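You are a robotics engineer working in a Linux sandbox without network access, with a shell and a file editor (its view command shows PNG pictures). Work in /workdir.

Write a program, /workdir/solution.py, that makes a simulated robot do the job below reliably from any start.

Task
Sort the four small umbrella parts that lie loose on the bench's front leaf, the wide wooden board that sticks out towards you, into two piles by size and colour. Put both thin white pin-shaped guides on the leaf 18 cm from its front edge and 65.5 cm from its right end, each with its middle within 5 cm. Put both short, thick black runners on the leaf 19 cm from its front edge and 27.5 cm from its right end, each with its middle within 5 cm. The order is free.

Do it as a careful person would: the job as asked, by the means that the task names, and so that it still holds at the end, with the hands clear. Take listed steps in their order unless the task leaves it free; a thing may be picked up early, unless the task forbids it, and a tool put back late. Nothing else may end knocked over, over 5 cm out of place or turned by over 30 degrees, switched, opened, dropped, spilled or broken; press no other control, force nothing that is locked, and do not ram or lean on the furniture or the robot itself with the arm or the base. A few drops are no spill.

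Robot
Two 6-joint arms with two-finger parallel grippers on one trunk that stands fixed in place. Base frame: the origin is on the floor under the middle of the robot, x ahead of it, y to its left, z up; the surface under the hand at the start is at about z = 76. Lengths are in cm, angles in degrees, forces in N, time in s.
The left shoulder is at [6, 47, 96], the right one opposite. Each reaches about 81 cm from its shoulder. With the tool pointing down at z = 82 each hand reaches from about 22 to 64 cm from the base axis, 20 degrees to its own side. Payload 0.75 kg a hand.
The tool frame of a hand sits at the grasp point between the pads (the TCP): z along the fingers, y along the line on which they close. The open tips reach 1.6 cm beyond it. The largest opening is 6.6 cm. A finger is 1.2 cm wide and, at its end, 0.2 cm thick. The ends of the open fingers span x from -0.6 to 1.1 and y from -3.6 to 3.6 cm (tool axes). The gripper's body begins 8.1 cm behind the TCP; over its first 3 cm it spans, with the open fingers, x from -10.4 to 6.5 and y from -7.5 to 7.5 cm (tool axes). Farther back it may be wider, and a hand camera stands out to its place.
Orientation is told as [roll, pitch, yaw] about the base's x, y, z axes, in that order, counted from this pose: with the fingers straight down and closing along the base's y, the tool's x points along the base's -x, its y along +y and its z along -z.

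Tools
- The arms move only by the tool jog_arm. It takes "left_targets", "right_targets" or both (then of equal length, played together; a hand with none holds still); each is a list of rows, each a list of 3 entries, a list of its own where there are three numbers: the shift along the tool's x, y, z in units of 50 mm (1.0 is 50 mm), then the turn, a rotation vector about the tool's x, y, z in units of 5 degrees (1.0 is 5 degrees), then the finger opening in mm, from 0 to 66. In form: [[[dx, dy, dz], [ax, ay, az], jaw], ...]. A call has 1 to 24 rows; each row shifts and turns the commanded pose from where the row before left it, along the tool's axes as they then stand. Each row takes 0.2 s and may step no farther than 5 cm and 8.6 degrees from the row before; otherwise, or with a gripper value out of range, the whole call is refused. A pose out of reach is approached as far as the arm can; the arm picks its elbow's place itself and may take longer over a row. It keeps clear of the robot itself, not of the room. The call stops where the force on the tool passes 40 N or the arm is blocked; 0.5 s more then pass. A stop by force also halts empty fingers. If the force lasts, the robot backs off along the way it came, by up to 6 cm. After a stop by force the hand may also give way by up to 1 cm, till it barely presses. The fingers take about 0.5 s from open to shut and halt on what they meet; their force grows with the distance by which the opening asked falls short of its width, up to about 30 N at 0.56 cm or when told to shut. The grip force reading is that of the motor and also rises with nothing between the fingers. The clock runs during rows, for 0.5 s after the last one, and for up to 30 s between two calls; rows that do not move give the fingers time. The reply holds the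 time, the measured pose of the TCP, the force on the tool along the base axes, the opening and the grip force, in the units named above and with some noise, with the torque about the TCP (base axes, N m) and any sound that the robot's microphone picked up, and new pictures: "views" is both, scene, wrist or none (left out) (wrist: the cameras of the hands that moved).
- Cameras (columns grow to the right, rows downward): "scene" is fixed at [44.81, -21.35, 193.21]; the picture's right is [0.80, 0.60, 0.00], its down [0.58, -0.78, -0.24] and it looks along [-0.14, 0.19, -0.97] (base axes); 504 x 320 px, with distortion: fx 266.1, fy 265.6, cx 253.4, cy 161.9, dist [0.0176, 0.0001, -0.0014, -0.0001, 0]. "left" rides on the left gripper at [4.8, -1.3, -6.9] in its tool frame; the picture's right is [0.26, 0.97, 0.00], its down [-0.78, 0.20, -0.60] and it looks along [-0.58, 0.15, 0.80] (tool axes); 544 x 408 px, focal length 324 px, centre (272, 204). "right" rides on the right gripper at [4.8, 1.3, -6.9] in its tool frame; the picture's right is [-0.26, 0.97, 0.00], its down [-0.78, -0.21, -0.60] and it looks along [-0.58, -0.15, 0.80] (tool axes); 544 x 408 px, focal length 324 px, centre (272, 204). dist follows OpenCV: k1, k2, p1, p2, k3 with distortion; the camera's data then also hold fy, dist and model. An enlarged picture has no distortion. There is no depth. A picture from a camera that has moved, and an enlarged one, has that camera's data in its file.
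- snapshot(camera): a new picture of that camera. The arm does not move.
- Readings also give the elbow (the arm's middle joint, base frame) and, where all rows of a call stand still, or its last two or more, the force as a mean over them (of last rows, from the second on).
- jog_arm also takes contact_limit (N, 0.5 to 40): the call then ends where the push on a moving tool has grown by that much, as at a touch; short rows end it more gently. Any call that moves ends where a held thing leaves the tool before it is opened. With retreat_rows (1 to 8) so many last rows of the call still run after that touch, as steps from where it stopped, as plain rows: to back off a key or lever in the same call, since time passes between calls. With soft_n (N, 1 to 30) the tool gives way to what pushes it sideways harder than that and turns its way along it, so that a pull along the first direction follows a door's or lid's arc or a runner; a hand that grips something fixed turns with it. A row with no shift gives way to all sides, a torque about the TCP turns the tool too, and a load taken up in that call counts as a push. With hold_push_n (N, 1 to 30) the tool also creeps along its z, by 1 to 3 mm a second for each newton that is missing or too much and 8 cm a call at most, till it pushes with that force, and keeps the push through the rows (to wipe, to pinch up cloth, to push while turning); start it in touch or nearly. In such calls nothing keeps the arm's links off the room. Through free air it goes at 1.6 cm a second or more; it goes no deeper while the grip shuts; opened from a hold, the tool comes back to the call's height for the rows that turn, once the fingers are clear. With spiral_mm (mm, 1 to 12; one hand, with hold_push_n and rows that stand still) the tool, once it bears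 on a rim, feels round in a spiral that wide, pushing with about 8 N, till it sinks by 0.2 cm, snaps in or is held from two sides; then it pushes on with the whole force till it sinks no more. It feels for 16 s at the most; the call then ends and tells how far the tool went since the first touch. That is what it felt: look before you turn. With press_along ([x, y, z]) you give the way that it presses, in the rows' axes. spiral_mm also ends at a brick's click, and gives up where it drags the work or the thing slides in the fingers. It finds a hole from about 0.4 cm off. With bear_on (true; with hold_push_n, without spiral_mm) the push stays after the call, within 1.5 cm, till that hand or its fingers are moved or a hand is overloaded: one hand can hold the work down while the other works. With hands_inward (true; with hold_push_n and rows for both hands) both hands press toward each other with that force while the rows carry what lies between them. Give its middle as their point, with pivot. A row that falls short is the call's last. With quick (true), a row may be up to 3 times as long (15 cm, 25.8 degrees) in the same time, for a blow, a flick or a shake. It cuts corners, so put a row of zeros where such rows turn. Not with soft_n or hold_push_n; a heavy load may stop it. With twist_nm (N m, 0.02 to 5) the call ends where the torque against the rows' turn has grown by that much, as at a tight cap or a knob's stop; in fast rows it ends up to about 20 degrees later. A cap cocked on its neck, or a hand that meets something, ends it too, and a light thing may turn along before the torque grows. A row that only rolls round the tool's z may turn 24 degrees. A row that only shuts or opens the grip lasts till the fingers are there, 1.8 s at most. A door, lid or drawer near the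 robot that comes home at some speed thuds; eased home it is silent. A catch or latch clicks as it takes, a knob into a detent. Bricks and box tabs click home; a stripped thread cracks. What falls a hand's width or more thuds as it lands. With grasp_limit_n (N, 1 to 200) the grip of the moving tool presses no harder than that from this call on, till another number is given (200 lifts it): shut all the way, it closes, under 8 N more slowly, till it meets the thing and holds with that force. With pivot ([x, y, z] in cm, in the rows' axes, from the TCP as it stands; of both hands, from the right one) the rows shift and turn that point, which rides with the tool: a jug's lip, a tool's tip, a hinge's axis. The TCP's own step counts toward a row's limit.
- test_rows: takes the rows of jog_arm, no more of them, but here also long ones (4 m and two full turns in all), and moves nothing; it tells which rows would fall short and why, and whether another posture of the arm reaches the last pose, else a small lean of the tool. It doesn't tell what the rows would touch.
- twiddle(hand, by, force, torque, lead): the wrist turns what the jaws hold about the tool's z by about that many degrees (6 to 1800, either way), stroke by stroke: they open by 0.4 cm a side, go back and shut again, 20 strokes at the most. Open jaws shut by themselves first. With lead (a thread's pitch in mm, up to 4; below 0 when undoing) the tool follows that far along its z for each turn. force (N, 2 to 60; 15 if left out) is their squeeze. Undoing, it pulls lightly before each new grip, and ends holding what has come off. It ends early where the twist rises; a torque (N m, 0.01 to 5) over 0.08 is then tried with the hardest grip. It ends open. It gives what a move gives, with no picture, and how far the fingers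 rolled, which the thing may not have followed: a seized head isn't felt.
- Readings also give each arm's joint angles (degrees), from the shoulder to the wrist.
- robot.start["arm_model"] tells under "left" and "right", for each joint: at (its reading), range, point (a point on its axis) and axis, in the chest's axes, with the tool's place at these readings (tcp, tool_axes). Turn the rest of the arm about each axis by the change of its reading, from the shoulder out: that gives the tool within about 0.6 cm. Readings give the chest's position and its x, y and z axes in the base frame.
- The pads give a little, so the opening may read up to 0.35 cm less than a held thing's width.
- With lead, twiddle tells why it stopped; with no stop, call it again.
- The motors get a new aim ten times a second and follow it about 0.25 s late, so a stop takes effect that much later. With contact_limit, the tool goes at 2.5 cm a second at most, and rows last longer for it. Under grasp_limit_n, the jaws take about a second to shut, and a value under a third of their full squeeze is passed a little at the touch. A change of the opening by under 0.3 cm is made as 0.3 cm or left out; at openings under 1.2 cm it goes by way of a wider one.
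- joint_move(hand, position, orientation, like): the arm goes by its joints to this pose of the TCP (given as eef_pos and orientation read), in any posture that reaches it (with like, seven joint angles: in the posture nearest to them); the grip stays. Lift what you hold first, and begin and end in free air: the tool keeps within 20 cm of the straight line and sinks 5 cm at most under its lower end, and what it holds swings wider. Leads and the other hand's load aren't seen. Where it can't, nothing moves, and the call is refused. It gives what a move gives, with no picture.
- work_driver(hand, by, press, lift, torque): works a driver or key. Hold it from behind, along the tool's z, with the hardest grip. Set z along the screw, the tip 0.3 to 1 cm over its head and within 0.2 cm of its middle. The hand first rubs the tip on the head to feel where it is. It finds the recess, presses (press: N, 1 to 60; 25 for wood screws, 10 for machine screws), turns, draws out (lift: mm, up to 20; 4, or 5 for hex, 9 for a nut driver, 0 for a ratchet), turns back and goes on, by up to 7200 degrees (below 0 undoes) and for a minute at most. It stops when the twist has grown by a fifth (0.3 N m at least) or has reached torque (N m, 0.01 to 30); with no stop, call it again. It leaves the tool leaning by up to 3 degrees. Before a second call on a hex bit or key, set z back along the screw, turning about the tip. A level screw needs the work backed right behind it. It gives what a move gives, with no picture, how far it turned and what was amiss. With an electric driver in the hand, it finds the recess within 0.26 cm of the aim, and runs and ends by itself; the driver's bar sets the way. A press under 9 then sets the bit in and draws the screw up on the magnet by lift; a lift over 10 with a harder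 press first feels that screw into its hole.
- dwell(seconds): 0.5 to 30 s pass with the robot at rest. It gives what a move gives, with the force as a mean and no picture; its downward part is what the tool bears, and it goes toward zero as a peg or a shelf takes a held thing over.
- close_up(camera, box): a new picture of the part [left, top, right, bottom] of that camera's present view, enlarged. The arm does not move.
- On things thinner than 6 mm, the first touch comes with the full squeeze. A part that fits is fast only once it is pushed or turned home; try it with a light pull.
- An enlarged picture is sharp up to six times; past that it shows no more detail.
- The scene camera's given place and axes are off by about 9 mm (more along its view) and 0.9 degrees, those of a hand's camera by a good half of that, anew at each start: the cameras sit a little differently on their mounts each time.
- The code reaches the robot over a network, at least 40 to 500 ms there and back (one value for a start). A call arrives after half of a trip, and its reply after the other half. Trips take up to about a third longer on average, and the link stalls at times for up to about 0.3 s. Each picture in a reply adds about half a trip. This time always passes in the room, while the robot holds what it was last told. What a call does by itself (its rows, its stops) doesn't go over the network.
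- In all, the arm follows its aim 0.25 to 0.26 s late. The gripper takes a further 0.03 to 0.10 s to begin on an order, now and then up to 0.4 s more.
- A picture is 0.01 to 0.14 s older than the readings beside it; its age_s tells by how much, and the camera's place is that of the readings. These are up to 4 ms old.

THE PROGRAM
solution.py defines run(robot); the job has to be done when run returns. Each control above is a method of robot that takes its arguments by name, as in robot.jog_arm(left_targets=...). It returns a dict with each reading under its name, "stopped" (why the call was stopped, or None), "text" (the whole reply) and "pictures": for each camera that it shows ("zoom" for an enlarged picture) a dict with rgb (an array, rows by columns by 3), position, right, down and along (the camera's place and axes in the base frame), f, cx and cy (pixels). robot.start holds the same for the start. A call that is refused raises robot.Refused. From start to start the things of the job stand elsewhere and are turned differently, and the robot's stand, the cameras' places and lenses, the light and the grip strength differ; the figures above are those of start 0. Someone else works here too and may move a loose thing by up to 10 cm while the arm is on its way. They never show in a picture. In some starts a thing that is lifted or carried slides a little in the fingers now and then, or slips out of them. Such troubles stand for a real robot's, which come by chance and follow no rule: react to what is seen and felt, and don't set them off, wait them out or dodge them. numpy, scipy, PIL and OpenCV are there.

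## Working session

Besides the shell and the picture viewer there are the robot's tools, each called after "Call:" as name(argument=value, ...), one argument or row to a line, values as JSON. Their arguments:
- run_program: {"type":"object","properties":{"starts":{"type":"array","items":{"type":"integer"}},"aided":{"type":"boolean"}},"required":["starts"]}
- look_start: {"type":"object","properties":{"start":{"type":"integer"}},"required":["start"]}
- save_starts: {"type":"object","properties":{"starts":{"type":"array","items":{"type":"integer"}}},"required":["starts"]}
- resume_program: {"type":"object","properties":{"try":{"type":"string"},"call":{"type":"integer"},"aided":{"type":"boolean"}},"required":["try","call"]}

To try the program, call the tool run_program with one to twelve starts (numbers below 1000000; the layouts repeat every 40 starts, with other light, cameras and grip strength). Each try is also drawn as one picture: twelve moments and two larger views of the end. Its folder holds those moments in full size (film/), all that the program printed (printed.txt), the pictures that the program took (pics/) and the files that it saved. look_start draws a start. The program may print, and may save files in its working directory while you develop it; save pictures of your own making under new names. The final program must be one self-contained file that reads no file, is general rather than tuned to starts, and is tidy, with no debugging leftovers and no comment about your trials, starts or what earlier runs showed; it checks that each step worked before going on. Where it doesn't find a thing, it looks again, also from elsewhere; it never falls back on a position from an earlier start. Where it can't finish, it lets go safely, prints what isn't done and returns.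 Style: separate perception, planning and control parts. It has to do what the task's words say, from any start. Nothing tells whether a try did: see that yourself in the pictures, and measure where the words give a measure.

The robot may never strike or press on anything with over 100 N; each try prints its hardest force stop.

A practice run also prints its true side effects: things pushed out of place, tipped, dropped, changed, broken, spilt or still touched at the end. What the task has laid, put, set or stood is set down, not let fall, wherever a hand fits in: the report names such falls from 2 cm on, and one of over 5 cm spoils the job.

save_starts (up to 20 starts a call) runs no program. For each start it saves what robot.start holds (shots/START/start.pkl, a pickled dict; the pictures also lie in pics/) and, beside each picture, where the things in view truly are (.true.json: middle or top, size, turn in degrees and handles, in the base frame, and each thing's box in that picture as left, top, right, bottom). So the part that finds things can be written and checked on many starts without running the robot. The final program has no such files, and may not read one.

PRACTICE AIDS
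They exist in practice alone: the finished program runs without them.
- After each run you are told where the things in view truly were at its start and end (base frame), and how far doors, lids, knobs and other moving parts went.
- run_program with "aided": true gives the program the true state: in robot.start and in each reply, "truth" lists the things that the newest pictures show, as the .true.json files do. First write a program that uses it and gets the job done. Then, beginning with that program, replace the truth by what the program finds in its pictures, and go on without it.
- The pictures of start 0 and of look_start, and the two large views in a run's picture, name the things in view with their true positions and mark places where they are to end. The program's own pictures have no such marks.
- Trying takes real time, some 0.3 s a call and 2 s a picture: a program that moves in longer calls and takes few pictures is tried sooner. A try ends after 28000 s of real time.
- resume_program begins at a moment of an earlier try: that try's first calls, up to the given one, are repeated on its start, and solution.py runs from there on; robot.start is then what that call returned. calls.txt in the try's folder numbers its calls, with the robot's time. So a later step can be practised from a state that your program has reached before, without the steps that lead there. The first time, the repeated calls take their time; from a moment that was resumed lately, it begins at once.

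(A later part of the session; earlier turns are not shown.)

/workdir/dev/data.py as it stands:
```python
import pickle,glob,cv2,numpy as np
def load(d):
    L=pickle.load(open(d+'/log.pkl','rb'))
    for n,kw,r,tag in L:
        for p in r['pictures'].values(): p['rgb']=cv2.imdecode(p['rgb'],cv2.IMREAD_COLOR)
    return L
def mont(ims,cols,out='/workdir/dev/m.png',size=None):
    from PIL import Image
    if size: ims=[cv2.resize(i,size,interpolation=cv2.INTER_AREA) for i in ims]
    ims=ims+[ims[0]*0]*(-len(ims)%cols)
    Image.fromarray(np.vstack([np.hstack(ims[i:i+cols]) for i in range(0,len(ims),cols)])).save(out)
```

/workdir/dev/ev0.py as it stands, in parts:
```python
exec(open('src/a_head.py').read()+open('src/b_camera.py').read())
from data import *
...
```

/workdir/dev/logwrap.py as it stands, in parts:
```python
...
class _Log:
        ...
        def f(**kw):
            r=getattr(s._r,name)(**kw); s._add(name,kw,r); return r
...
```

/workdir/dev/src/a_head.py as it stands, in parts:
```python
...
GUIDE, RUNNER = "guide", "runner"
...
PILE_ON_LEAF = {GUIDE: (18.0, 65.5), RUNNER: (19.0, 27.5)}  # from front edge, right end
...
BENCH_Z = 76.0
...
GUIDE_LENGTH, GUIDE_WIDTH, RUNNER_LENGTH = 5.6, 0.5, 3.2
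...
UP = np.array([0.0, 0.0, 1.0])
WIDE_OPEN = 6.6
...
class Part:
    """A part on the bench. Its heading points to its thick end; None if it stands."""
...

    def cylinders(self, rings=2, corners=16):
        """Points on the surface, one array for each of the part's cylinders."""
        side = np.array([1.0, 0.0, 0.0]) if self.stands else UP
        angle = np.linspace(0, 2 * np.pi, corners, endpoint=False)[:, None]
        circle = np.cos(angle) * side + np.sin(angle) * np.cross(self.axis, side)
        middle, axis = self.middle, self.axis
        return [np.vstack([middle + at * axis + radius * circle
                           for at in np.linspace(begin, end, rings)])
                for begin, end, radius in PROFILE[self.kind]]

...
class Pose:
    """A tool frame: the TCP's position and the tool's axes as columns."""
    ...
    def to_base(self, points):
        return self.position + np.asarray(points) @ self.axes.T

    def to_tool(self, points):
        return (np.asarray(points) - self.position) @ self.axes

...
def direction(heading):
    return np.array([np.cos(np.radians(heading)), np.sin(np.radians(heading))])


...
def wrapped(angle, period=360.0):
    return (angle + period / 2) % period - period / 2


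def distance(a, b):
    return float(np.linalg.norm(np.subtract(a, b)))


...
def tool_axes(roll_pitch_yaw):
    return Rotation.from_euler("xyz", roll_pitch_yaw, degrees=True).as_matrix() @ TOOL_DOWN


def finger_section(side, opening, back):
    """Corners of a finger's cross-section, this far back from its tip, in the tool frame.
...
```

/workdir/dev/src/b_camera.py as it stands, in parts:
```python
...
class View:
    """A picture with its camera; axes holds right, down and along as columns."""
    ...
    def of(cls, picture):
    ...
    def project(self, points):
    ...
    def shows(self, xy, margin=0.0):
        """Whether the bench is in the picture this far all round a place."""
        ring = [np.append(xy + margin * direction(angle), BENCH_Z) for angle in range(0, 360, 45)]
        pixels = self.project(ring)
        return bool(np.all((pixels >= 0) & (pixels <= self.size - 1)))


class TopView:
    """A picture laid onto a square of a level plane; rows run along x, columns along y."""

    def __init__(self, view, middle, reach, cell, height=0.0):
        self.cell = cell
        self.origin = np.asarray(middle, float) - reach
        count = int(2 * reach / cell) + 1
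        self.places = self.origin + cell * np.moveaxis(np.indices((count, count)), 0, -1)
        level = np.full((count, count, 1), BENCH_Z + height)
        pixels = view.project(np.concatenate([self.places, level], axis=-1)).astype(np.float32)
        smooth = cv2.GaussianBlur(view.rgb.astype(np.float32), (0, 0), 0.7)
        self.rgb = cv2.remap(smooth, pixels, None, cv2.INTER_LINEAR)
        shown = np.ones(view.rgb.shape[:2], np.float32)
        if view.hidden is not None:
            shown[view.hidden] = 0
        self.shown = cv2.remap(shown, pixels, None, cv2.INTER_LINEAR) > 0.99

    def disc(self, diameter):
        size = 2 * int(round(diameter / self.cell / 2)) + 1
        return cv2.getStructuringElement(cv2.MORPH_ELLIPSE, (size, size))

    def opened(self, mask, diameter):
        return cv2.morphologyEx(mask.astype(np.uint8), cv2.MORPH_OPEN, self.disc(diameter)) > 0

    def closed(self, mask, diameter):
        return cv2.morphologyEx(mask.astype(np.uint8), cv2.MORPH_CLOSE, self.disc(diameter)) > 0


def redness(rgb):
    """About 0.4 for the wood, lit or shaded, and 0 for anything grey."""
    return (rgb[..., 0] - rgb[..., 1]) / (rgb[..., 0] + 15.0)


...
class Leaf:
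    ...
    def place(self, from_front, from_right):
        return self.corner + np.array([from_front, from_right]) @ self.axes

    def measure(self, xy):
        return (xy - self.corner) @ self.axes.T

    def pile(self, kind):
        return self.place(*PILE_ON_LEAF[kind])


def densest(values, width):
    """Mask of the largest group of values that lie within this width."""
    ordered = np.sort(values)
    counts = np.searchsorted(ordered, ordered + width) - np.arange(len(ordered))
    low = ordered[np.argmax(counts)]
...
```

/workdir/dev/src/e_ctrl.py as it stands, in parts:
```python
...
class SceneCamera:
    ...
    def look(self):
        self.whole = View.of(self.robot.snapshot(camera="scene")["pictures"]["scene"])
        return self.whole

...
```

View /workdir/dev/m.png

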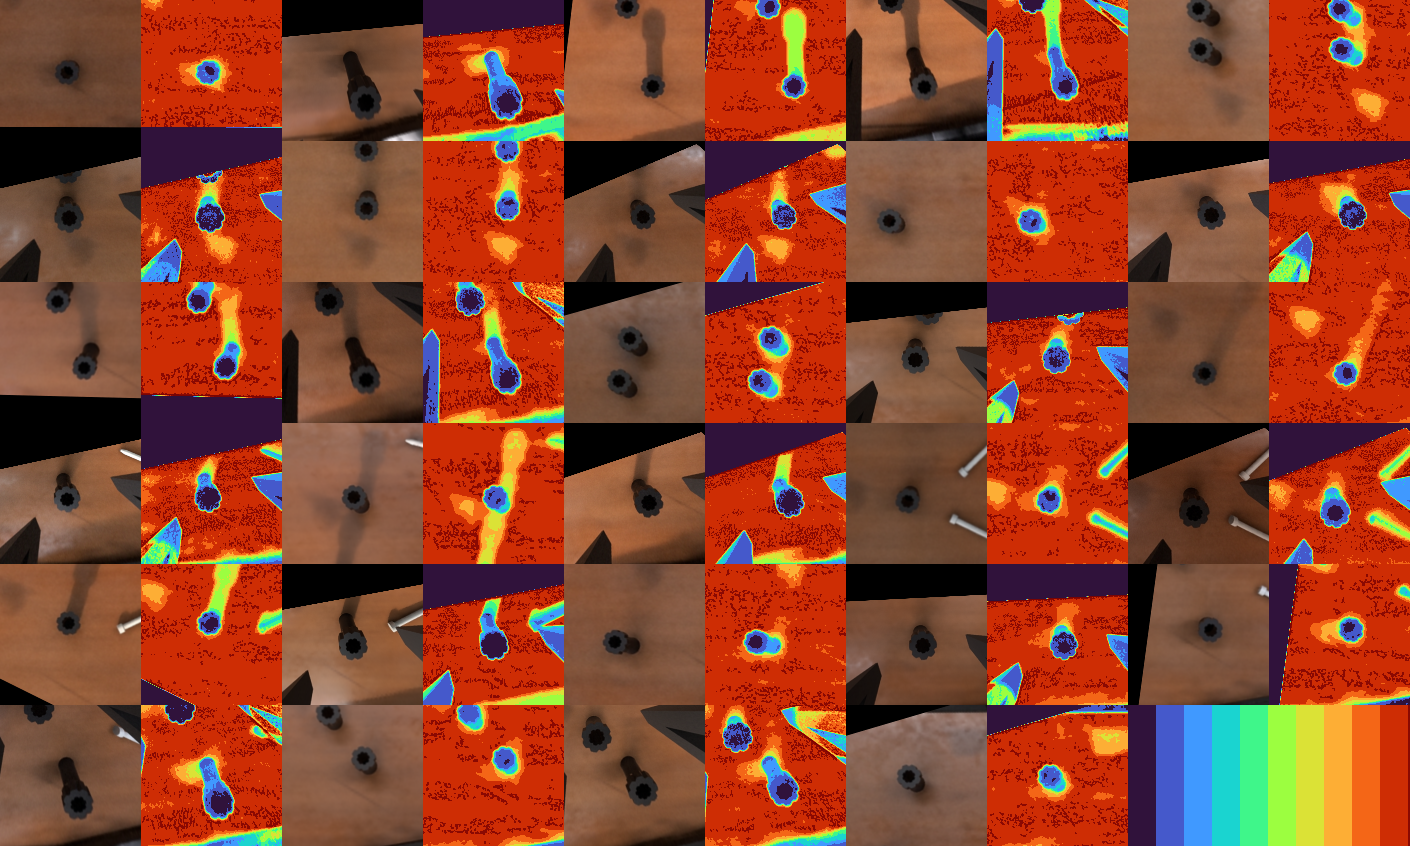

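```bash
cd /workdir/dev && cat > src/c_perc.py <<'E'
# ---- The parts -----------------------------------------------------------------------

def white_streaks(top):
    """How much each cell looks like something thin and white (0 to 1), and where one can tell."""
    blue = top.rgb[..., 2]
    ground = cv2.morphologyEx(cv2.blur(blue, (3, 3)), cv2.MORPH_OPEN, top.disc(1.7))
    rise = blue - ground
    peak = np.maximum(cv2.dilate(rise, top.disc(1.3)), 25.0 + 0.2 * ground)
    pale = np.clip((0.3 - redness(top.rgb)) / 0.1, 0, 1)
    return np.clip((rise / peak - 0.25) / 0.4, 0, 1) * pale, top.shown


def black_spots(top):
    """How much each cell looks like something small and black (0 to 1), and where one can
    tell: only against the wood. Shadows keep more of the wood's colour than black things do."""
    red, tint = top.rgb[..., 0], top.rgb[..., 0] - 0.9 * top.rgb[..., 1]
    ground_red, ground_tint = (
        np.maximum(cv2.morphologyEx(cv2.blur(layer, (3, 3)), cv2.MORPH_CLOSE, top.disc(4.5)), 1.0)
        for layer in (red, tint))
    grey = np.clip((0.65 - tint / ground_tint) / 0.35, 0, 1)
    dark = np.clip((0.9 - red / ground_red) / 0.15, 0, 1)
    return grey * dark, top.shown & (ground_tint > 10.0 + 0.15 * ground_red)


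class PartFinder:
    """Finds parts of one kind round a place by matching their outlines to the picture."""
    EVIDENCE = {GUIDE: white_streaks, RUNNER: black_spots}
    PLANE = {GUIDE: 0.3, RUNNER: 1.8}
    HEADINGS = {GUIDE: list(range(0, 180, 6)), RUNNER: [None, *range(0, 360, 45)]}
    RIM = 0.4  # the band round an outline that ought to be bare
    CANDIDATE_SCORE, PART_SCORE = 0.35, 0.3

    def __init__(self, view, kind, middle, reach, cell, free_range=False):
        """With free_range, a part's distance from the camera is fitted too."""
        self.view, self.kind, self.free_range = view, kind, free_range
        self.middle = np.asarray(middle, float)
        self.top = TopView(view, middle, reach, cell, self.PLANE[kind])
        evidence, valid = self.EVIDENCE[kind](self.top)
        self.valid = valid.astype(np.float32)
        self.evidence = (evidence * valid).astype(np.float32)

    def _outline(self, part, range_ratio=1.0):
        """The first cell of a patch, and how much of its cells the part and its rim cover."""
        eye, plane = self.view.position, BENCH_Z + self.PLANE[self.kind]
        shift = (range_ratio - 1.0) * (part.middle - eye)
        rays = np.array(part.cylinders()) + shift - eye
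        xy = eye[:2] + rays[..., :2] * (plane - eye[2]) / np.minimum(rays[..., 2:], -1.0)
        cells = (xy - self.top.origin) / self.top.cell
        border = self.RIM / self.top.cell + 2
        first = np.floor(cells.min(axis=(0, 1)) - border).astype(int)
        shape = np.ceil(cells.max(axis=(0, 1)) + border).astype(int) - first
        fine = np.zeros(3 * shape, np.uint8)
        for points in 3 * (cells - first) + 1:
            hull = cv2.convexHull(np.round(16 * points[:, ::-1]).astype(np.int32))
            cv2.fillConvexPoly(fine, hull, 255, shift=4)
        inside = cv2.resize(fine, shape[::-1], interpolation=cv2.INTER_AREA) / np.float32(255)
        return first, inside, cv2.dilate(inside, self.top.disc(2 * self.RIM)) - inside

    @staticmethod
    def _contrast(inside, rim, weigh):
        """Mean evidence within an outline less that on its rim; what is mostly hidden counts less."""
        (found, told), (spill, rim_told) = weigh(inside), weigh(rim)
        return (found / np.maximum(told, 0.7 * inside.sum())
                - 1.0 + (rim_told - spill) / np.maximum(rim_told, 0.55 * rim.sum()))

    def _score(self, part, range_ratio):
        first, inside, rim = self._outline(part, range_ratio)
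        move = np.float32([[1, 0, -first[1]], [0, 1, -first[0]]])
        layers = [cv2.warpAffine(layer, move, inside.shape[::-1], flags=cv2.INTER_NEAREST)
                  for layer in (self.evidence, self.valid)]
        return self._contrast(inside, rim, lambda mask: [np.vdot(mask, layer) for layer in layers])

    def _score_map(self, heading):
        """The score of a part with this heading, for shifts of it by whole cells."""
        first, inside, rim = self._outline(Part(self.kind, self.middle, heading))
        half = np.array(inside.shape) // 2
        scores = self._contrast(inside, rim, lambda mask: [
            cv2.filter2D(layer, -1, mask, borderType=cv2.BORDER_CONSTANT)
            for layer in (self.evidence, self.valid)])
        return scores, self.middle - self.top.cell * (first + half)

    def _fit(self, guess):
        """The part that matches best near a guess."""
        def varied(change):
            heading = None if guess.stands else guess.heading + 20.0 * change[2]
            range_ratio = 1.0 + 0.3 * np.tanh(change[3]) if self.free_range else 1.0
            return replace(guess, xy=guess.xy + change[:2], heading=heading), range_ratio

        steps = 0.3 * np.vstack([np.zeros(4), np.eye(4)])
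        result = minimize(lambda change: -self._score(*varied(change)), np.zeros(4),
                          method="Nelder-Mead",
                          options=dict(initial_simplex=steps, xatol=0.02, fatol=0.002, maxfev=200))
        part, range_ratio = varied(result.x)
        return replace(part, score=-result.fun), range_ratio

    def find(self, most=6):
        """The parts, best match first, each with the ratio of its true to its seeming distance."""
        headings = self.HEADINGS[self.kind]
        maps = [self._score_map(heading) for heading in headings]
        best = np.max([scores for scores, _ in maps], axis=0)
        found = []
        for _ in range(most):
            cell = np.unravel_index(np.argmax(best), best.shape)
            if best[cell] < self.CANDIDATE_SCORE:
                break
            guesses = [Part(self.kind, origin + self.top.cell * np.array(cell), heading, scores[cell])
                       for heading, (scores, origin) in zip(headings, maps)]
            lying = max((guess for guess in guesses if not guess.stands), key=lambda guess: guess.score)
            guesses = [guess for guess in guesses if guess.stands]
            guesses += [lying, replace(lying, heading=lying.heading + 180.0)]
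            fits = [self._fit(guess) for guess in guesses]
            part, range_ratio = max(fits, key=lambda fit: fit[0].score)
            first, inside, rim = self._outline(part, range_ratio)
            move = np.float32([[1, 0, first[1]], [0, 1, first[0]]])
            best[cv2.warpAffine(inside + rim, move, best.shape[::-1]) > 0] = 0.0
            best[np.linalg.norm(self.top.places - self.top.places[cell], axis=-1) < 0.6] = 0.0
            part.alts=[round(float(f[0].score),2) for f in fits]
            if part.score >= self.PART_SCORE and all(distance(part.xy, other.xy) > 0.5 for other, _ in found):
                found.append((part, range_ratio))
        return found


E
cat > lib.py <<'E'
import os
_d=os.path.dirname(os.path.abspath(__file__))
exec(compile(''.join(open(_d+'/src/'+f).read() for f in('a_head.py','b_camera.py','c_perc.py','d_plan.py','e_ctrl.py')),'all','exec'))
from data import *
import time,sys
np.set_printoptions(precision=2,suppress=True,linewidth=170)
cv2.setNumThreads(1)
def V(e): return View.of({**e['pic'],'rgb':cv2.imdecode(e['pic']['rgb'],1)})
def tparts(e): return [Part(GUIDE if 'guide' in t['name'] else RUNNER,np.array(t['centre'][:2]),None if t['centre'][2]>77.4 else t['yaw']) for t in e['truth'] if 'guide' in t['name'] or 'runner' in t['name']]
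def draw(v,parts,col=(0,255,0),im=None,ratios=None):
    im=v.rgb.copy() if im is None else im
    for i,p in enumerate(parts):
        sh=0 if ratios is None else (ratios[i]-1)*(p.middle-v.position)
        for c in p.cylinders():
            cv2.polylines(im,[cv2.convexHull(np.round(v.project(c+sh)*16).astype('i4'))],True,col,1,cv2.LINE_AA,4)
        u=v.project(p.middle).astype(int); cv2.putText(im,'%.2f'%p.score,(int(u[0])+15,int(u[1])-10),0,.5,col)
    return im
E
cat > ev1.py <<'E'
from lib import *
D=pickle.load(open('ds.pkl','rb'))
R=[];ims=[]
t0=time.time()
Z=[e for e in D if e['cam']=='zoom'][::int(sys.argv[1])]
for e in Z:
    v=V(e); T=tparts(e)
    ray=v.axes@np.append((v.size/2-v.centre)/v.focal,1); mid=(v.position+ray*(76-v.position[2])/ray[2])[:2]
    bad=False;allp=[]
    for k in(GUIDE,RUNNER):
        F=[p for p,_ in PartFinder(v,k,mid,23,0.1).find()]; allp+=F
        for p in F:
            d=min([distance(p.xy,t.xy) for t in T if t.kind==k]+[99])
            R.append((k,d<3.8,v.shows(p.xy,3),p.score,p.stands,p.alts))
            if (d<3.8)!=(p.score>.55) and v.shows(p.xy,3) or (k==RUNNER and d<3.8 and not p.stands): bad=True
    if bad: ims.append(cv2.resize(draw(v,allp),(504,320)))
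print(len(Z),(time.time()-t0)/len(Z))
for k in(GUIDE,RUNNER):
    print(k,'true',np.percentile([r[3] for r in R if r[0]==k and r[1] and r[2]],[0,2,10,50,100]),'false',np.sort([r[3] for r in R if r[0]==k and not r[1]])[::-1][:15])
print(np.percentile([r[5][0]-max(r[5][1:]) for r in R if r[0]==RUNNER and r[1] and r[2]],[0,2,10,50,100]))
print(len(ims)); ims and mont(ims[:12],3)
E
python ev1.py 2
```

```text
90 1.905740910106235
guide true [0.4  0.41 0.78 0.83 0.89] false [0.86 0.85 0.85 0.84 0.84 0.84 0.84 0.83 0.83 0.83 0.83 0.83 0.82 0.82 0.81]
runner true [0.62 0.65 0.71 0.78 0.85] false [0.7  0.69 0.69 0.69 0.69 0.69 0.69 0.68 0.68 0.68 0.68 0.68 0.68 0.68 0.67]
[-0.01  0.01  0.05  0.14  0.25]
29
```

View /workdir/dev/m.png

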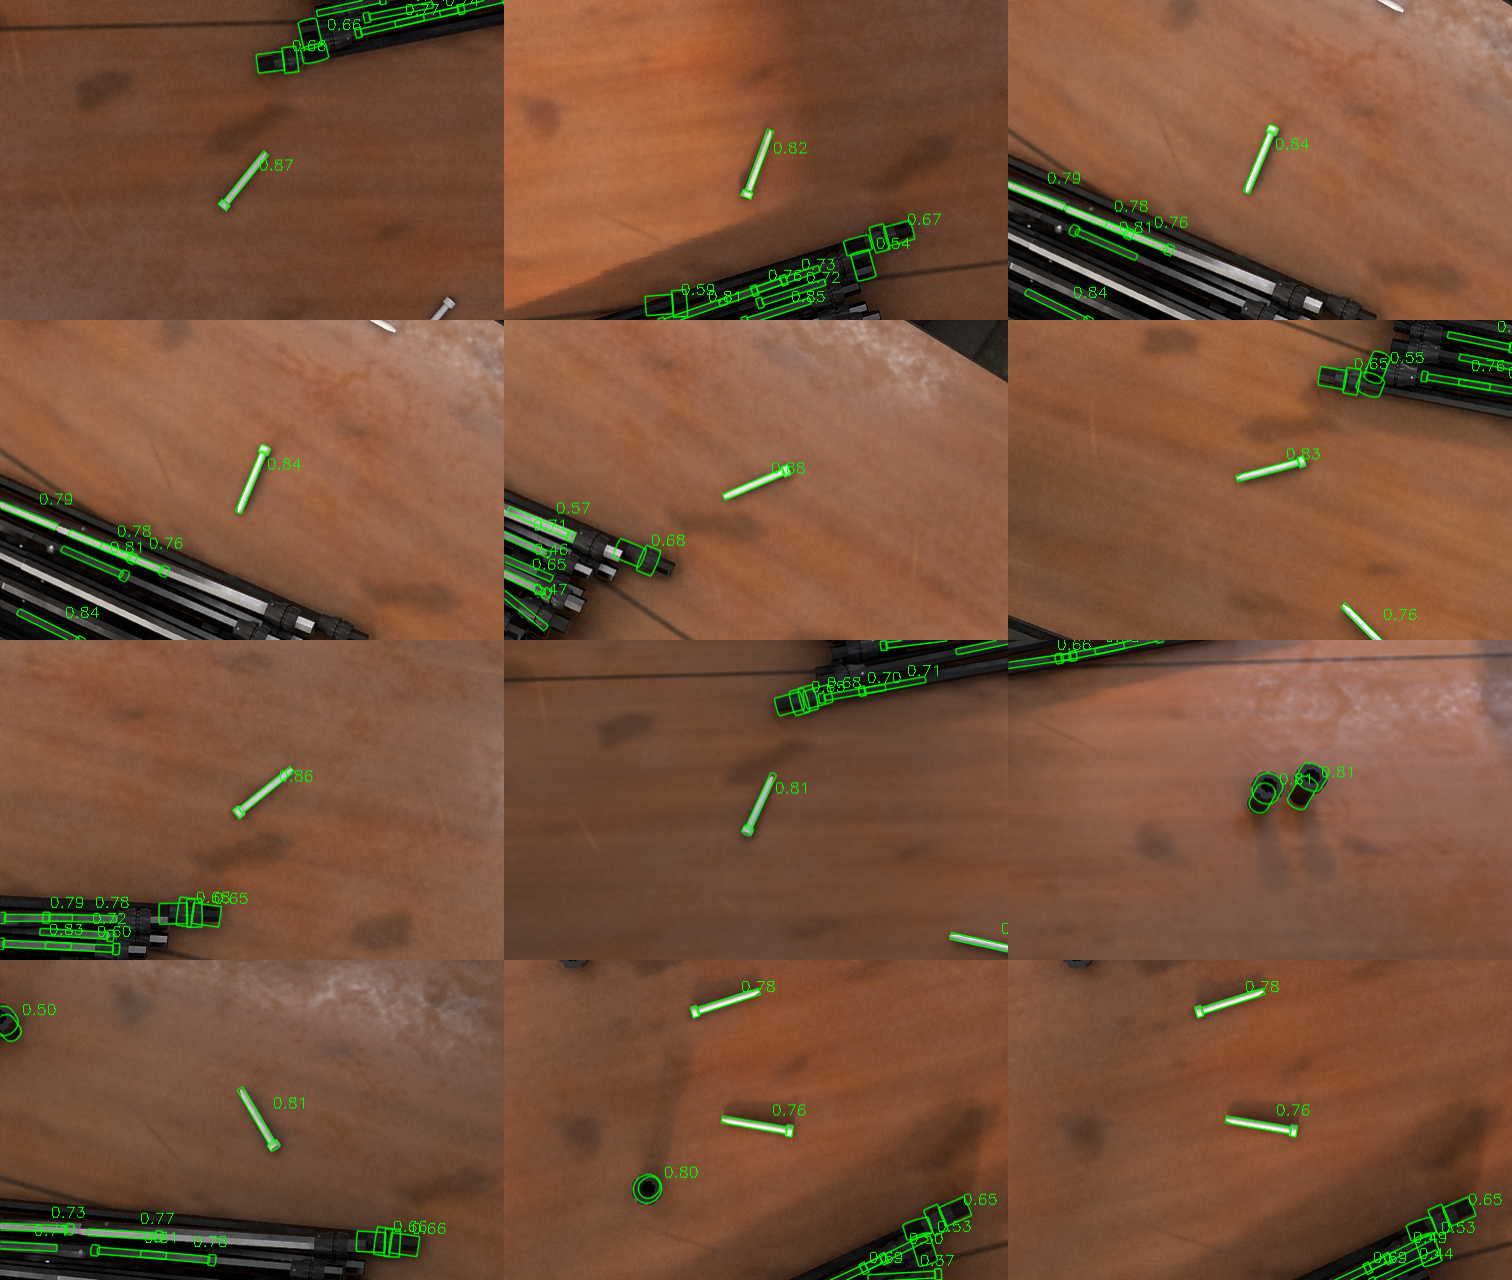

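```bash
cd /workdir/dev && cat > ev2.py <<'E'
from lib import *
D=pickle.load(open('ds.pkl','rb'))
for run in sorted({e['run'] for e in D})[:6]:
  for s in('left','right'):
    P=[];A=[]
    for e in D:
        if e['run']==run and e['cam']==s:
            p=Pose(np.array(e['pos']),tool_axes(e['rpy'])); pic=e['pic']
            P.append(p.to_tool(pic['position'])); A.append(np.array(pic['along'])@p.axes)
    print(run,s,np.mean(P,0),np.std(P,0).round(3),np.mean(A,0).round(3),np.std(A,0).max().round(4),pic['f'])
E
python ev2.py
```

```text
006_start10 left [ 4.8  -1.12 -6.97] [0.02 0.01 0.01] [-0.58  0.15  0.8 ] 0.0009 323.8
006_start10 right [ 4.8   1.39 -7.03] [0.01 0.01 0.01] [-0.58 -0.15  0.8 ] 0.0009 323.8
006_start15 left [ 4.79 -1.14 -6.97] [0.02 0.02 0.01] [-0.58  0.15  0.8 ] 0.0006 323.8
006_start15 right [ 4.8   1.38 -7.03] [0.01 0.02 0.02] [-0.58 -0.15  0.8 ] 0.0005 323.8
006_start4 left [ 4.8  -1.14 -6.97] [0.02 0.02 0.01] [-0.58  0.15  0.8 ] 0.0007 323.8
006_start4 right [ 4.8   1.38 -7.04] [0.02 0.01 0.01] [-0.58 -0.15  0.8 ] 0.0006 323.8
007_start1 left [ 4.8  -1.14 -6.97] [0.01 0.01 0.01] [-0.58  0.15  0.8 ] 0.0007 323.8
007_start1 right [ 4.79  1.38 -7.03] [0.01 0.02 0.01] [-0.58 -0.15  0.8 ] 0.0006 323.8
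007_start12 left [ 4.8  -1.14 -6.97] [0.01 0.01 0.01] [-0.58  0.15  0.8 ] 0.0006 323.8
007_start12 right [ 4.79  1.37 -7.03] [0.01 0.01 0.01] [-0.58 -0.15  0.8 ] 0.0005 323.8
007_start13 left [ 4.8  -1.14 -6.96] [0.01 0.01 0.01] [-0.58  0.15  0.8 ] 0.0011 323.8
007_start13 right [ 4.8   1.38 -7.03] [0.01 0.01 0.01] [-0.58 -0.15  0.8 ] 0.0004 323.8
```

```bash
cd /workdir/dev && cat > src/c_perc.py <<'E'
# ---- The parts -----------------------------------------------------------------------

def ramp(values, none_at, full_at):
    return np.clip((values - none_at) / (full_at - none_at), 0.0, 1.0)


def white_streaks(top):
    """How much each cell looks thin and white (0 to 1), and the cells where one can tell."""
    red, blue = top.rgb[..., 0], top.rgb[..., 2]
    ground_red, ground_blue = (top.levelled(layer, cv2.MORPH_OPEN, 1.7) for layer in (red, blue))
    rise = blue - ground_blue
    peak = np.maximum(cv2.dilate(rise, top.disc(1.3)), 25.0 + 0.2 * ground_blue)
    evidence = ramp(rise / peak, 0.25, 0.65) * ramp(redness(top.rgb), 0.3, 0.2)
    return evidence, top.shown & (ground_red > 40.0)


def black_spots(top):
    """How much each cell looks small and black (0 to 1), and the cells where one can tell.

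    Shadows and knots keep more of the wood's tint than black things do.
    """
    red, tint = top.rgb[..., 0], top.rgb[..., 0] - 0.9 * top.rgb[..., 1]
    ground_red, ground_tint = (np.maximum(top.levelled(layer, cv2.MORPH_CLOSE, 4.5), 1.0)
                               for layer in (red, tint))
    evidence = ramp(tint / ground_tint, 0.65, 0.3) * ramp(red / ground_red, 0.9, 0.75)
    return evidence, top.shown & (ground_tint > 10.0 + 0.15 * ground_red)


@dataclass(eq=False)
class Sighting:
    """A part as one picture shows it, with its middle as told by its size in the picture."""
    part: Part
    point: np.ndarray


class PartFinder:
    """Finds parts of one kind round a place by matching their outlines to a picture."""
    EVIDENCE = {GUIDE: white_streaks, RUNNER: black_spots}
    PLANE_HEIGHT = {GUIDE: 0.3, RUNNER: 1.8}
    HEADINGS = {GUIDE: [*range(0, 180, 6)], RUNNER: [None, *range(0, 360, 45)]}
    RIM = 0.4  # the band round an outline that ought to be bare
    GUESS_SCORE, PART_SCORE = 0.3, 0.3

    def __init__(self, view, kind, middle, reach, cell, range_play=0.0):
        """range_play is the share by which the camera's distance from the bench may be off."""
        self.view, self.kind, self.range_play = view, kind, range_play
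        self.middle = np.asarray(middle, float)
        self.top = TopView(view, middle, reach, cell, self.PLANE_HEIGHT[kind])
        evidence, telling = self.EVIDENCE[kind](self.top)
        self.layers = [(evidence * telling).astype(np.float32), telling.astype(np.float32)]

    def _outline(self, part, shift=0.0):
        """The first cell of a patch, and how much of its cells the part and its rim cover."""
        eye, plane = self.view.position, BENCH_Z + self.PLANE_HEIGHT[self.kind]
        rays = np.array(part.cylinders()) + shift - eye
        xy = eye[:2] + rays[..., :2] * (plane - eye[2]) / np.minimum(rays[..., 2:], -1.0)
        cells = (xy - self.top.origin) / self.top.cell
        border = self.RIM / self.top.cell + 2
        first = np.floor(cells.min(axis=(0, 1)) - border).astype(int)
        shape = np.ceil(cells.max(axis=(0, 1)) + border).astype(int) - first
        fine = np.zeros(3 * shape, np.uint8)
        for points in 3 * (cells - first) + 1:
            hull = cv2.convexHull(np.round(16 * points[:, ::-1]).astype(np.int32))
            cv2.fillConvexPoly(fine, hull, 255, shift=4)
        inside = cv2.resize(fine, shape[::-1], interpolation=cv2.INTER_AREA) / np.float32(255)
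        return first, inside, cv2.dilate(inside, self.top.disc(2 * self.RIM)) - inside

    @staticmethod
    def _contrast(inside, rim, total):
        """The mean evidence inside an outline less that on its rim; less if much is hidden."""
        (covered, told), (spilt, rim_told) = total(inside), total(rim)
        return (covered / np.maximum(told, 0.7 * inside.sum())
                + (rim_told - spilt) / np.maximum(rim_told, 0.55 * rim.sum()) - 1.0)

    def _score(self, part, shift):
        first, inside, rim = self._outline(part, shift)
        move = np.float32([[1, 0, -first[1]], [0, 1, -first[0]]])
        patches = [cv2.warpAffine(layer, move, inside.shape[::-1]) for layer in self.layers]
        return self._contrast(inside, rim, lambda mask: [np.vdot(mask, patch) for patch in patches])

    def _score_map(self, heading):
        """The scores of a part with this heading cell by cell, and its place at the first."""
        first, inside, rim = self._outline(Part(self.kind, self.middle, heading))
        scores = self._contrast(inside, rim, lambda mask: [
            cv2.filter2D(layer, -1, mask, borderType=cv2.BORDER_CONSTANT) for layer in self.layers])
        return scores, self.middle - self.top.cell * (first + np.array(inside.shape) // 2)

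    def _shows_bore(self, point):
        """How plainly (0 to 1) the dark bore of a runner standing there shows in its top."""
        ring = np.array([np.append(direction(angle), 0.0) for angle in range(0, 360, 20)])
        pixels = self.view.project(point + RUNNER_LENGTH / 2 * UP + [0.25 * ring, 0.72 * ring])
        green = cv2.remap(self.view.rgb, pixels.astype(np.float32), None, cv2.INTER_LINEAR)[..., 1]
        bore, face = np.median(green[0]), np.percentile(green[1], 20)
        return (face + 8.0) / (bore + 8.0)

    def _fit(self, guess):
        """The sighting that matches best near a guess."""
        def varied(change):
            heading = None if guess.stands else guess.heading + 20.0 * change[2]
            part = replace(guess, xy=guess.xy + change[:2], heading=heading)
            return part, self.range_play * np.tanh(change[3]) * (part.middle - self.view.position)

        simplex = 0.3 * np.vstack([np.zeros(4), np.eye(4)])
        result = minimize(lambda change: -self._score(*varied(change)), np.zeros(4),
                          method="Nelder-Mead",
                          options=dict(initial_simplex=simplex, xatol=0.03, fatol=0.002, maxfev=200))
        part, shift = varied(result.x)
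        point = part.middle + shift
        s = Sighting(replace(part, score=-result.fun), point)
        s.bore = self._shows_bore(point) if part.stands else 0
        return s

    def find(self, where, most=5):
        """Sightings, the plainest first, at the places for which where() is true."""
        headings = self.HEADINGS[self.kind]
        maps = [self._score_map(heading) for heading in headings]
        best = np.max([scores for scores, _ in maps], axis=0)
        likely = best > self.GUESS_SCORE
        best[likely] *= where(self.top.places[likely])
        found = []
        for _ in range(most):
            cell = np.unravel_index(np.argmax(best), best.shape)
            if best[cell] <= self.GUESS_SCORE:
                break
            guesses = [Part(self.kind, first + self.top.cell * np.array(cell), heading, scores[cell])
                       for heading, (scores, first) in zip(headings, maps)]
            lying = max((guess for guess in guesses if not guess.stands), key=lambda guess: guess.score)
            guesses = [guess for guess in guesses if guess.stands]
            guesses += [lying, replace(lying, heading=lying.heading + 180.0)]
            fits = list(map(self._fit, guesses))
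            alts=[round(float(f.part.score),2) for f in fits]+[fits[0].bore]
            for f in fits: f.part.score+=0.1*ramp(f.bore,1.1,1.4)
            sighting = max(fits, key=lambda sighting: sighting.part.score)
            part = sighting.part; part.alts=alts
            first, inside, rim = self._outline(part, sighting.point - part.middle)
            move = np.float32([[1, 0, first[1]], [0, 1, first[0]]])
            best[cv2.warpAffine(inside + rim, move, best.shape[::-1]) > 0] = 0.0
            best[np.linalg.norm(self.top.places - self.top.places[cell], axis=-1) < 0.6] = 0.0
            if part.score >= self.PART_SCORE and not any(part.overlaps(other.part) for other in found):
                found.append(sighting)
        return found


# ---- The hand cameras ----------------------------------------------------------------

class HandCamera:
    """A hand's camera. Its true place on the hand is found from the open fingers it shows."""

    def __init__(self, picture, pose):
        view = View.of(picture)
        self.mount = replace(view, position=pose.to_tool(view.position), axes=pose.axes.T @ view.axes)
        self.shades = []
        self.view(picture, pose)

    def _finger_edges(self, offset):
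        """Pixels on the fingers' outlines and the outward normals there."""
        pixels, normals = [], []
        for side in (-1, 1):
            tip, root = (finger_section(side, WIDE_OPEN, back) for back in (0.0, 2.7))
            for begin, end in ((root[0], tip[0]), (tip[1], tip[2]), (tip[2], root[2])):
                line = self.mount.project(np.linspace(begin, end, 10)[1:-1] - offset)
                along = (line[-1] - line[0]) / distance(line[-1], line[0])
                pixels.append(line)
                normals.append(np.tile(side * np.array([-along[1], along[0]]), (len(line), 1)))
        return np.vstack(pixels), np.vstack(normals)

    def _mount_offset(self):
        """How far the camera sits from its given place, in the tool frame."""
        shade = np.mean(self.shades, axis=0)

        def step(pixels, normals, width):
            outer, inner = (ndimage.map_coordinates(shade, (pixels + sign * width * normals).T[::-1],
                                                    order=1, mode="nearest").T for sign in (1, -1))
            return outer - inner

        grid = itertools.product(np.linspace(-1.2, 1.2, 21), np.linspace(-1.2, 1.2, 21), [0.0])
        offset = np.array(max(grid, key=lambda offset: step(*self._finger_edges(offset), 7).mean()))
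        for span in (12, 8, 4, 3):
            pixels, normals = self._finger_edges(offset)
            ways = np.arange(-span, span, 0.25)
            steps = step(pixels + ways[:, None, None] * normals, normals, 0.5)
            edges = pixels + ways[steps.argmax(axis=0), None] * normals
            weights = ramp(steps.max(axis=0), 0.03, 0.1)

            def misfit(offset):
                gaps = np.sum((self._finger_edges(offset)[0] - edges) * normals, axis=1)
                return np.append(weights * gaps, offset / 0.4)

            offset = least_squares(misfit, offset, loss="soft_l1").x
        return offset

    def view(self, picture, pose):
        """The view of a picture taken in this pose with the fingers wide open."""
        rgb = np.asarray(picture["rgb"])
        if len(self.shades) < 6:
            self.shades.append(np.log(cv2.GaussianBlur(rgb[..., 0].astype(np.float32), (0, 0), 1) + 40))
            self.offset = self._mount_offset()
        hidden = np.zeros(rgb.shape[:2], np.uint8)
        for side in (-1, 1):
            corners = np.vstack([finger_section(side, WIDE_OPEN, back) for back in (0.0, 7.5)])
            hull = cv2.convexHull(self.mount.project(corners - self.offset).astype(np.int32))
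            cv2.fillConvexPoly(hidden, hull, 1)
        return replace(self.mount, rgb=rgb, hidden=cv2.dilate(hidden, np.ones((9, 9))) > 0,
                       position=pose.to_base(self.mount.position + self.offset),
                       axes=pose.axes @ self.mount.axes)


E
python - <<'E'
import re
p='/workdir/dev/src/b_camera.py'; s=open(p).read()
s=s.replace('''    def opened(self, mask, diameter):''','''    def levelled(self, layer, operation, diameter):
        """A layer without its bright (MORPH_OPEN) or dark (MORPH_CLOSE) details."""
        return cv2.morphologyEx(cv2.blur(layer, (3, 3)), operation, self.disc(diameter))

    def opened(self, mask, diameter):''')
s=s.replace('''    def pile(self, kind):
        return self.place(*PILE_ON_LEAF[kind])
''','''    def pile(self, kind):
        return self.place(*PILE_ON_LEAF[kind])

    def is_free(self, places):
        """Which of these places lie on the bench and beside the clutter."""
        free = np.all(self.measure(places) > -0.5, axis=-1)
        return free & (cKDTree(self.clutter).query(places, distance_upper_bound=2.0)[0] > 1.3)
''')
open(p,'w').write(s)
p='/workdir/dev/src/a_head.py'; s=open(p).read()
s=s.replace('''    def cylinders(self''','''    def overlaps(self, other):
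        """Whether the two would share space, and so are one and the same."""
        return self.kind == other.kind and distance(self.xy, other.xy) < (
            1.4 if self.kind == RUNNER else 0.5)

    def cylinders(self''')
open(p,'w').write(s)
E
cat > ev3.py <<'E'
from lib import *
D=pickle.load(open('ds.pkl','rb'))
out=[];ims=[]
for run in sorted({e['run'] for e in D}):
  for s in('left','right'):
    cam=None;offs=[]
    for e in D:
        if e['run']!=run or e['cam']!=s or e['look']=='snapshot': continue
        pose=Pose(np.array(e['pos']),tool_axes(e['rpy'])); pic={**e['pic'],'rgb':cv2.imdecode(e['pic']['rgb'],1)}
        if cam is None: cam=HandCamera(pic,pose); offs.append(cam.offset); continue
        v=cam.view(pic,pose); offs.append(cam.offset)
        T=tparts(e)
        def off(t):
            q=pose.to_tool(t.middle-np.append((4 if e['look']=='far' else .7)*direction(e['rpy'][2]),0)); return np.hypot(*q[:2])
        t=min(T,key=off)
        F=PartFinder(v,t.kind,t.xy,11,0.07,0.3).find(lambda P:np.linalg.norm(P-t.xy,axis=-1)<7)
        out.append(dict(run=run,side=s,look=e['look'],pos=pose.position,axes=pose.axes,rpy=e['rpy'],eye=v.position,kind=t.kind,true=t.middle,th=t.heading,all=[x.xy for x in T if x.kind==t.kind],F=[dict(xy=f.part.xy,h=f.part.heading,mid=f.part.middle,point=f.point,score=f.part.score,alts=f.part.alts) for f in F]))
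        im=v.rgb.copy(); im[v.hidden]=im[v.hidden]//2+np.array([0,0,60],'u1')
        im=draw(v,[f.part for f in F],im=im,ratios=[distance(f.point,v.position)/distance(f.part.middle,v.position) for f in F]); out[-1]['im']=cv2.imencode('.jpg',im)[1]
    print(run,s,np.array(offs)[[0,1,2,-1]].round(2).tolist(),flush=True)
pickle.dump(out,open('hand.pkl','wb'))
E
time python ev3.py
```

```text
006_start10 left [[-0.68, -0.09, 0.77], [-0.68, -0.09, 0.78], [-0.68, -0.09, 0.78], [-0.68, -0.09, 0.77]]
006_start10 right [[0.18, 0.04, 0.75], [0.18, 0.04, 0.75], [0.17, 0.04, 0.75], [0.19, 0.04, 0.71]]
006_start15 left [[0.59, -0.81, -0.47], [0.58, -0.8, -0.47], [0.59, -0.8, -0.47], [0.58, -0.8, -0.47]]
006_start15 right [[0.16, 0.32, -0.33], [0.16, 0.32, -0.33], [0.16, 0.32, -0.33], [0.17, 0.32, -0.35]]
006_start4 left [[-0.41, -0.24, 0.63], [-0.41, -0.24, 0.63], [-0.41, -0.24, 0.63], [-0.41, -0.24, 0.63]]
006_start4 right [[-0.38, -0.56, 0.63], [-0.38, -0.56, 0.62], [-0.38, -0.56, 0.62], [-0.37, -0.56, 0.62]]
007_start1 left [[-0.55, 0.13, 0.43], [-0.55, 0.13, 0.42], [-0.54, 0.13, 0.42], [-0.54, 0.12, 0.4]]
007_start1 right [[0.39, 0.01, -0.89], [0.14, -0.25, -0.31], [0.14, -0.25, -0.31], [0.15, -0.25, -0.33]]
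007_start12 left [[-0.19, 0.42, -0.43], [-0.19, 0.42, -0.43], [-0.19, 0.42, -0.43], [-0.19, 0.42, -0.43]]
007_start12 right [[-0.26, -0.85, 0.25], [-0.26, -0.85, 0.25], [-0.26, -0.85, 0.25], [-0.25, -0.85, 0.23]]
007_start13 left [[0.18, 0.03, -0.23], [0.18, 0.03, -0.23], [0.18, 0.02, -0.23], [0.18, 0.02, -0.23]]
007_start13 right [[0.32, -0.05, 0.53], [0.33, -0.05, 0.53], [0.32, -0.06, 0.53], [0.32, -0.05, 0.53]]
007_start17 left [[0.24, -0.81, -0.37], [0.24, -0.81, -0.38], [0.24, -0.81, -0.38], [0.25, -0.81, -0.39]]
007_start17 right [[-0.01, 0.11, 0.05], [-0.0, 0.11, 0.05], [-0.01, 0.11, 0.06], [-0.01, 0.11, 0.06]]
007_start18 left [[-0.41, -0.55, 0.17], [-0.15, -0.1, -0.39], [-0.15, -0.1, -0.39], [-0.15, -0.1, -0.39]]
007_start18 right [[-0.23, -0.31, -0.39], [-0.23, -0.31, -0.4], [-0.23, -0.31, -0.4], [-0.22, -0.31, -0.43]]
007_start2 left [[-0.05, 0.4, 0.21], [-0.05, 0.4, 0.2], [-0.05, 0.4, 0.2], [-0.05, 0.4, 0.2]]
007_start2 right [[-0.01, -0.5, 0.36], [-0.01, -0.5, 0.36], [-0.01, -0.5, 0.36], [-0.01, -0.5, 0.36]]
007_start3 left [[-0.29, -0.28, -0.07], [-0.29, -0.28, -0.06], [-0.29, -0.28, -0.06], [-0.29, -0.28, -0.06]]
007_start3 right [[0.16, 0.16, 0.6], [0.16, 0.16, 0.6], [0.16, 0.16, 0.6], [0.17, 0.16, 0.58]]
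007_start5 left [[-0.69, -0.27, 0.84], [-0.68, -0.27, 0.83], [-0.68, -0.28, 0.83], [-0.68, -0.28, 0.82]]
007_start5 right [[-0.4, -0.01, 0.3], [-0.4, -0.01, 0.3], [-0.4, -0.01, 0.3], [-0.4, -0.01, 0.3]]
007_start6 left [[0.56, -0.74, -0.09], [1.05, -0.58, -1.19], [1.05, -0.58, -1.2], [1.05, -0.58, -1.2]]
007_start6 right [[0.19, -0.37, 0.29], [0.19, -0.37, 0.29], [0.19, -0.37, 0.29], [0.2, -0.37, 0.28]]
007_start7 left [[0.6, -0.01, 0.02], [0.6, -0.01, 0.01], [0.61, -0.01, 0.01], [0.61, -0.01, -0.01]]
007_start7 right [[-0.42, 0.13, 0.73], [-0.4, 0.15, 0.67], [-0.49, 0.02, 0.94], [-0.49, 0.02, 0.94]]
007_start8 left [[0.48, 0.11, -0.02], [0.48, 0.1, -0.0], [0.48, 0.1, -0.0], [0.48, 0.1, -0.01]]
007_start8 right [[-0.65, -0.12, 0.84], [-0.65, -0.12, 0.84], [-0.64, -0.11, 0.83], [-0.64, -0.12, 0.83]]
007_start9 left [[0.12, -0.02, -0.19], [0.11, -0.02, -0.19], [0.11, -0.02, -0.19], [0.12, -0.02, -0.21]]
007_start9 right [[0.01, -0.23, 0.21], [0.01, -0.23, 0.21], [0.01, -0.23, 0.2], [0.01, -0.23, 0.2]]
real	1m29.297s
user	1m27.684s
sys	0m0.455s
```

```bash
cd /workdir/dev && python - <<'E'
p='/workdir/dev/src/c_perc.py'; s=open(p).read()
a=s.index('    def _finger_edges'); b=s.index('    def view(self, picture')
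s=s[:a]+'''    def _finger_edges(self, offsets):
        """Pixels on the fingers' outlines and the outward normals, for a camera this far off."""
        pixels, normals = [], []
        for side in (-1, 1):
            tip, root = (finger_section(side, WIDE_OPEN, back) for back in (0.0, 2.7))
            for begin, end in ((root[0], tip[0]), (tip[1], tip[2]), (tip[2], root[2])):
                line = self.mount.project(np.linspace(begin, end, 10)[1:-1] - offsets[..., None, :])
                normal = np.gradient(line, axis=-2)[..., ::-1] * [-side, side]
                pixels.append(line)
                normals.append(normal / np.linalg.norm(normal, axis=-1, keepdims=True))
        return np.concatenate(pixels, axis=-2), np.concatenate(normals, axis=-2)

    def _mount_offset(self):
        """How far the camera sits from its given place, in the tool frame."""
        shade = np.mean(self.shades, axis=0)

        def step(pixels, normals, width):
            return sample(shade, pixels + width * normals) - sample(shade, pixels - width * normals)

        grid = np.array(list(itertools.product(np.linspace(-1.5, 1.5, 26), repeat=3)))
        offset = grid[np.argmax(np.tanh(4 * step(*self._finger_edges(grid), 3.0)).mean(axis=1))]
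        for span in (5, 3):
            pixels, normals = self._finger_edges(offset)
            ways = np.arange(-span, span, 0.25)
            steps = step(pixels + ways[:, None, None] * normals, normals, 0.5)
            edges = pixels + ways[steps.argmax(axis=0), None] * normals
            weights = ramp(steps.max(axis=0), 0.03, 0.1)

            def misfit(offset):
                gaps = np.sum((self._finger_edges(offset)[0] - edges) * normals, axis=1)
                return np.append(weights * gaps, offset / 0.5)

            offset = least_squares(misfit, offset, loss="soft_l1").x
        self.res = np.percentile(np.abs(misfit(offset)[:-3]), [50, 90])
        return offset

'''+s[b:]
s=s.replace('''        green = cv2.remap(self.view.rgb, pixels.astype(np.float32), None, cv2.INTER_LINEAR)[..., 1]
''','''        green = sample(self.view.rgb, pixels)[..., 1]
''')
open(p,'w').write(s)
p='/workdir/dev/src/b_camera.py'; s=open(p).read()
s=s.replace('''class TopView:''','''def sample(image, pixels):
    return cv2.remap(image, pixels.astype(np.float32), None, cv2.INTER_LINEAR)


class TopView:''')
s=s.replace("axis=-1)).astype(np.float32)\n        smooth","axis=-1))\n        smooth")
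s=s.replace("cv2.remap(smooth, pixels, None, cv2.INTER_LINEAR)","sample(smooth, pixels)").replace("cv2.remap(shown, pixels, None, cv2.INTER_LINEAR)","sample(shown, pixels)")
open(p,'w').write(s)
E
sed -i 's/print(run,s,np.array(offs)\[\[0,1,2,-1\]\].round(2).tolist(),flush=True)/print(run,s,offs[-1],np.ptp(offs,axis=0).max().round(2),cam.res,flush=True)/' ev3.py; time python ev3.py | paste - -
cat > ev4.py <<'E'
from lib import *
O=pickle.load(open('hand.pkl','rb'))
for o in O:
    o['f']=min(o['F'],key=lambda f:distance(f['point'],o['true'])) if o['F'] else None
for k in(GUIDE,RUNNER):
  for l in('far','near'):
    S=[o for o in O if o['kind']==k and o['look']==l]
    print(k,l,len(S),'missing',sum(o['f'] is None for o in S)); S=[o for o in S if o['f']]
    print('  score',np.percentile([o['f']['score'] for o in S],[0,10,50,100]),'plane err',np.percentile([distance(o['f']['xy'],o['true'][:2]) for o in S],[50,90,100]),'point err',np.percentile([distance(o['f']['point'][:2],o['true'][:2]) for o in S],[50,90,100]))
    print('  range ratio',np.percentile([distance(o['f']['point'],o['pos'])-distance(o['true'],o['pos']) for o in S],[0,10,50,90,100]))
    if k==RUNNER: print('  stand margin',np.percentile([o['f']['alts'][0]-max(o['f']['alts'][1:3]) for o in S],[0,10,50,100]),'bore',np.percentile([o['f']['alts'][3] for o in S],[0,10,50,100]),'lying',sum(o['f']['h'] is not None for o in S))
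    else: print('  heading',np.percentile([wrapped(o['f']['h']-o['th'],180) for o in S],[0,10,50,90,100]))
    print('  false',np.sort([f['score'] for o in S for f in o['F'] if min(distance(f['point'][:2],a) for a in o['all'])>2.5])[::-1][:10])
E
python ev4.py
```

```text
006_start10 left [-0.68 -0.09  0.77] 0.01 [0.5 1. ]	006_start10 right [0.19 0.04 0.71] 0.04 [0.48 0.73]
006_start15 left [ 0.58 -0.8  -0.47] 0.01 [0.4  0.78]	006_start15 right [ 0.17  0.32 -0.35] 0.02 [0.26 0.48]
006_start4 left [-0.41 -0.24  0.63] 0.01 [0.3  0.54]	006_start4 right [-0.37 -0.56  0.61] 0.01 [0.27 0.73]
007_start1 left [-0.54  0.12  0.4 ] 0.03 [0.5  0.97]	007_start1 right [ 0.4   0.02 -0.91] 0.02 [0.24 0.47]
007_start12 left [-0.19  0.42 -0.43] 0.01 [0.71 1.49]	007_start12 right [-0.25 -0.85  0.23] 0.02 [0.51 1.08]
007_start13 left [ 0.18  0.02 -0.23] 0.01 [0.14 0.51]	007_start13 right [ 0.32 -0.05  0.53] 0.01 [0.48 1.29]
007_start17 left [ 0.25 -0.81 -0.39] 0.02 [0.49 0.98]	007_start17 right [-0.01  0.11  0.06] 0.01 [0.91 1.72]
007_start18 left [ 0.06 -0.35 -0.96] 0.01 [0.25 0.55]	007_start18 right [-0.22 -0.31 -0.42] 0.03 [0.21 0.69]
007_start2 left [-0.05  0.4   0.2 ] 0.01 [0.5  1.23]	007_start2 right [-0.01 -0.5   0.36] 0.0 [0.08 0.28]
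007_start3 left [-0.29 -0.28 -0.06] 0.01 [0.3  0.71]	007_start3 right [0.17 0.16 0.59] 0.02 [0.49 0.78]
007_start5 left [-0.68 -0.27  0.83] 0.01 [0.21 0.6 ]	007_start5 right [-0.4  -0.01  0.3 ] 0.01 [0.72 1.56]
007_start6 left [ 1.05 -0.58 -1.2 ] 0.01 [0.57 0.99]	007_start6 right [ 0.19 -0.37  0.28] 0.01 [0.28 0.69]
007_start7 left [ 0.61 -0.01 -0.01] 0.03 [0.24 0.52]	007_start7 right [-0.49  0.02  0.94] 0.01 [0.44 0.88]
007_start8 left [ 0.48  0.1  -0.01] 0.01 [0.21 0.44]	007_start8 right [-0.64 -0.12  0.84] 0.01 [0.23 0.51]
007_start9 left [ 0.12 -0.03 -0.21] 0.03 [0.21 0.34]	007_start9 right [ 0.01 -0.23  0.19] 0.02 [0.25 0.51]
guide far 31 missing 0
  score [0.82 0.85 0.88 0.91] plane err [0.74 1.21 1.72] point err [0.84 1.51 2.09]
  range ratio [0.16 0.44 1.14 2.19 3.32]
  heading [-4.62 -4.    1.41  3.76  8.07]
  false [0.83 0.83 0.83 0.83 0.83 0.82 0.82 0.82 0.81 0.81]
guide near 31 missing 0
  score [0.6  0.8  0.86 0.92] plane err [0.51 0.92 1.12] point err [0.62 1.04 1.32]
  range ratio [0.11 0.3  0.91 1.67 3.37]
  heading [-5.78 -3.91  1.74  3.25  8.77]
  false [0.84 0.83 0.83 0.62 0.6  0.59 0.55 0.53 0.52 0.48]
runner far 30 missing 0
  score [0.86 0.94 0.98 1.01] plane err [0.6  1.02 1.08] point err [0.82 1.33 1.66]
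  range ratio [-2.11 -1.96 -1.44 -1.08 -0.65]
  stand margin [0.04 0.07 0.2  0.27] bore [3.14 3.9  4.55 6.8 ] lying 0
  false [0.43]
runner near 30 missing 0
  score [0.85 0.93 0.99 1.  ] plane err [0.28 0.71 0.84] point err [0.53 0.78 1.02]
  range ratio [-1.2  -1.12 -0.81 -0.63 -0.49]
  stand margin [0.08 0.14 0.28 0.33] bore [3.   3.11 3.49 6.13] lying 0
  false [0.53]
real	1m26.618s
user	1m23.966s
sys	0m1.605s
```

```bash
cd /workdir/dev && cat > ev5.py <<'E'
from lib import *
O=pickle.load(open('hand.pkl','rb'))
for o in O:
    o['f']=min(o['F'],key=lambda f:distance(f['point'],o['true'])); o['fs']=max([f['score'] for f in o['F'] if min(distance(f['point'][:2],a) for a in o['all'])>2.5]+[0])
G=[o for o in O if o['kind']==GUIDE];R=[o for o in O if o['kind']==RUNNER]
S=sorted(G,key=lambda o:-o['fs'])[:3]+sorted(G,key=lambda o:o['f']['score'])[:3]+sorted(R,key=lambda o:o['f']['score'])[:3]
mont([cv2.imdecode(o['im'],1)[:300] for o in S],3)
E
python ev5.py
```

```text
(no output)
```

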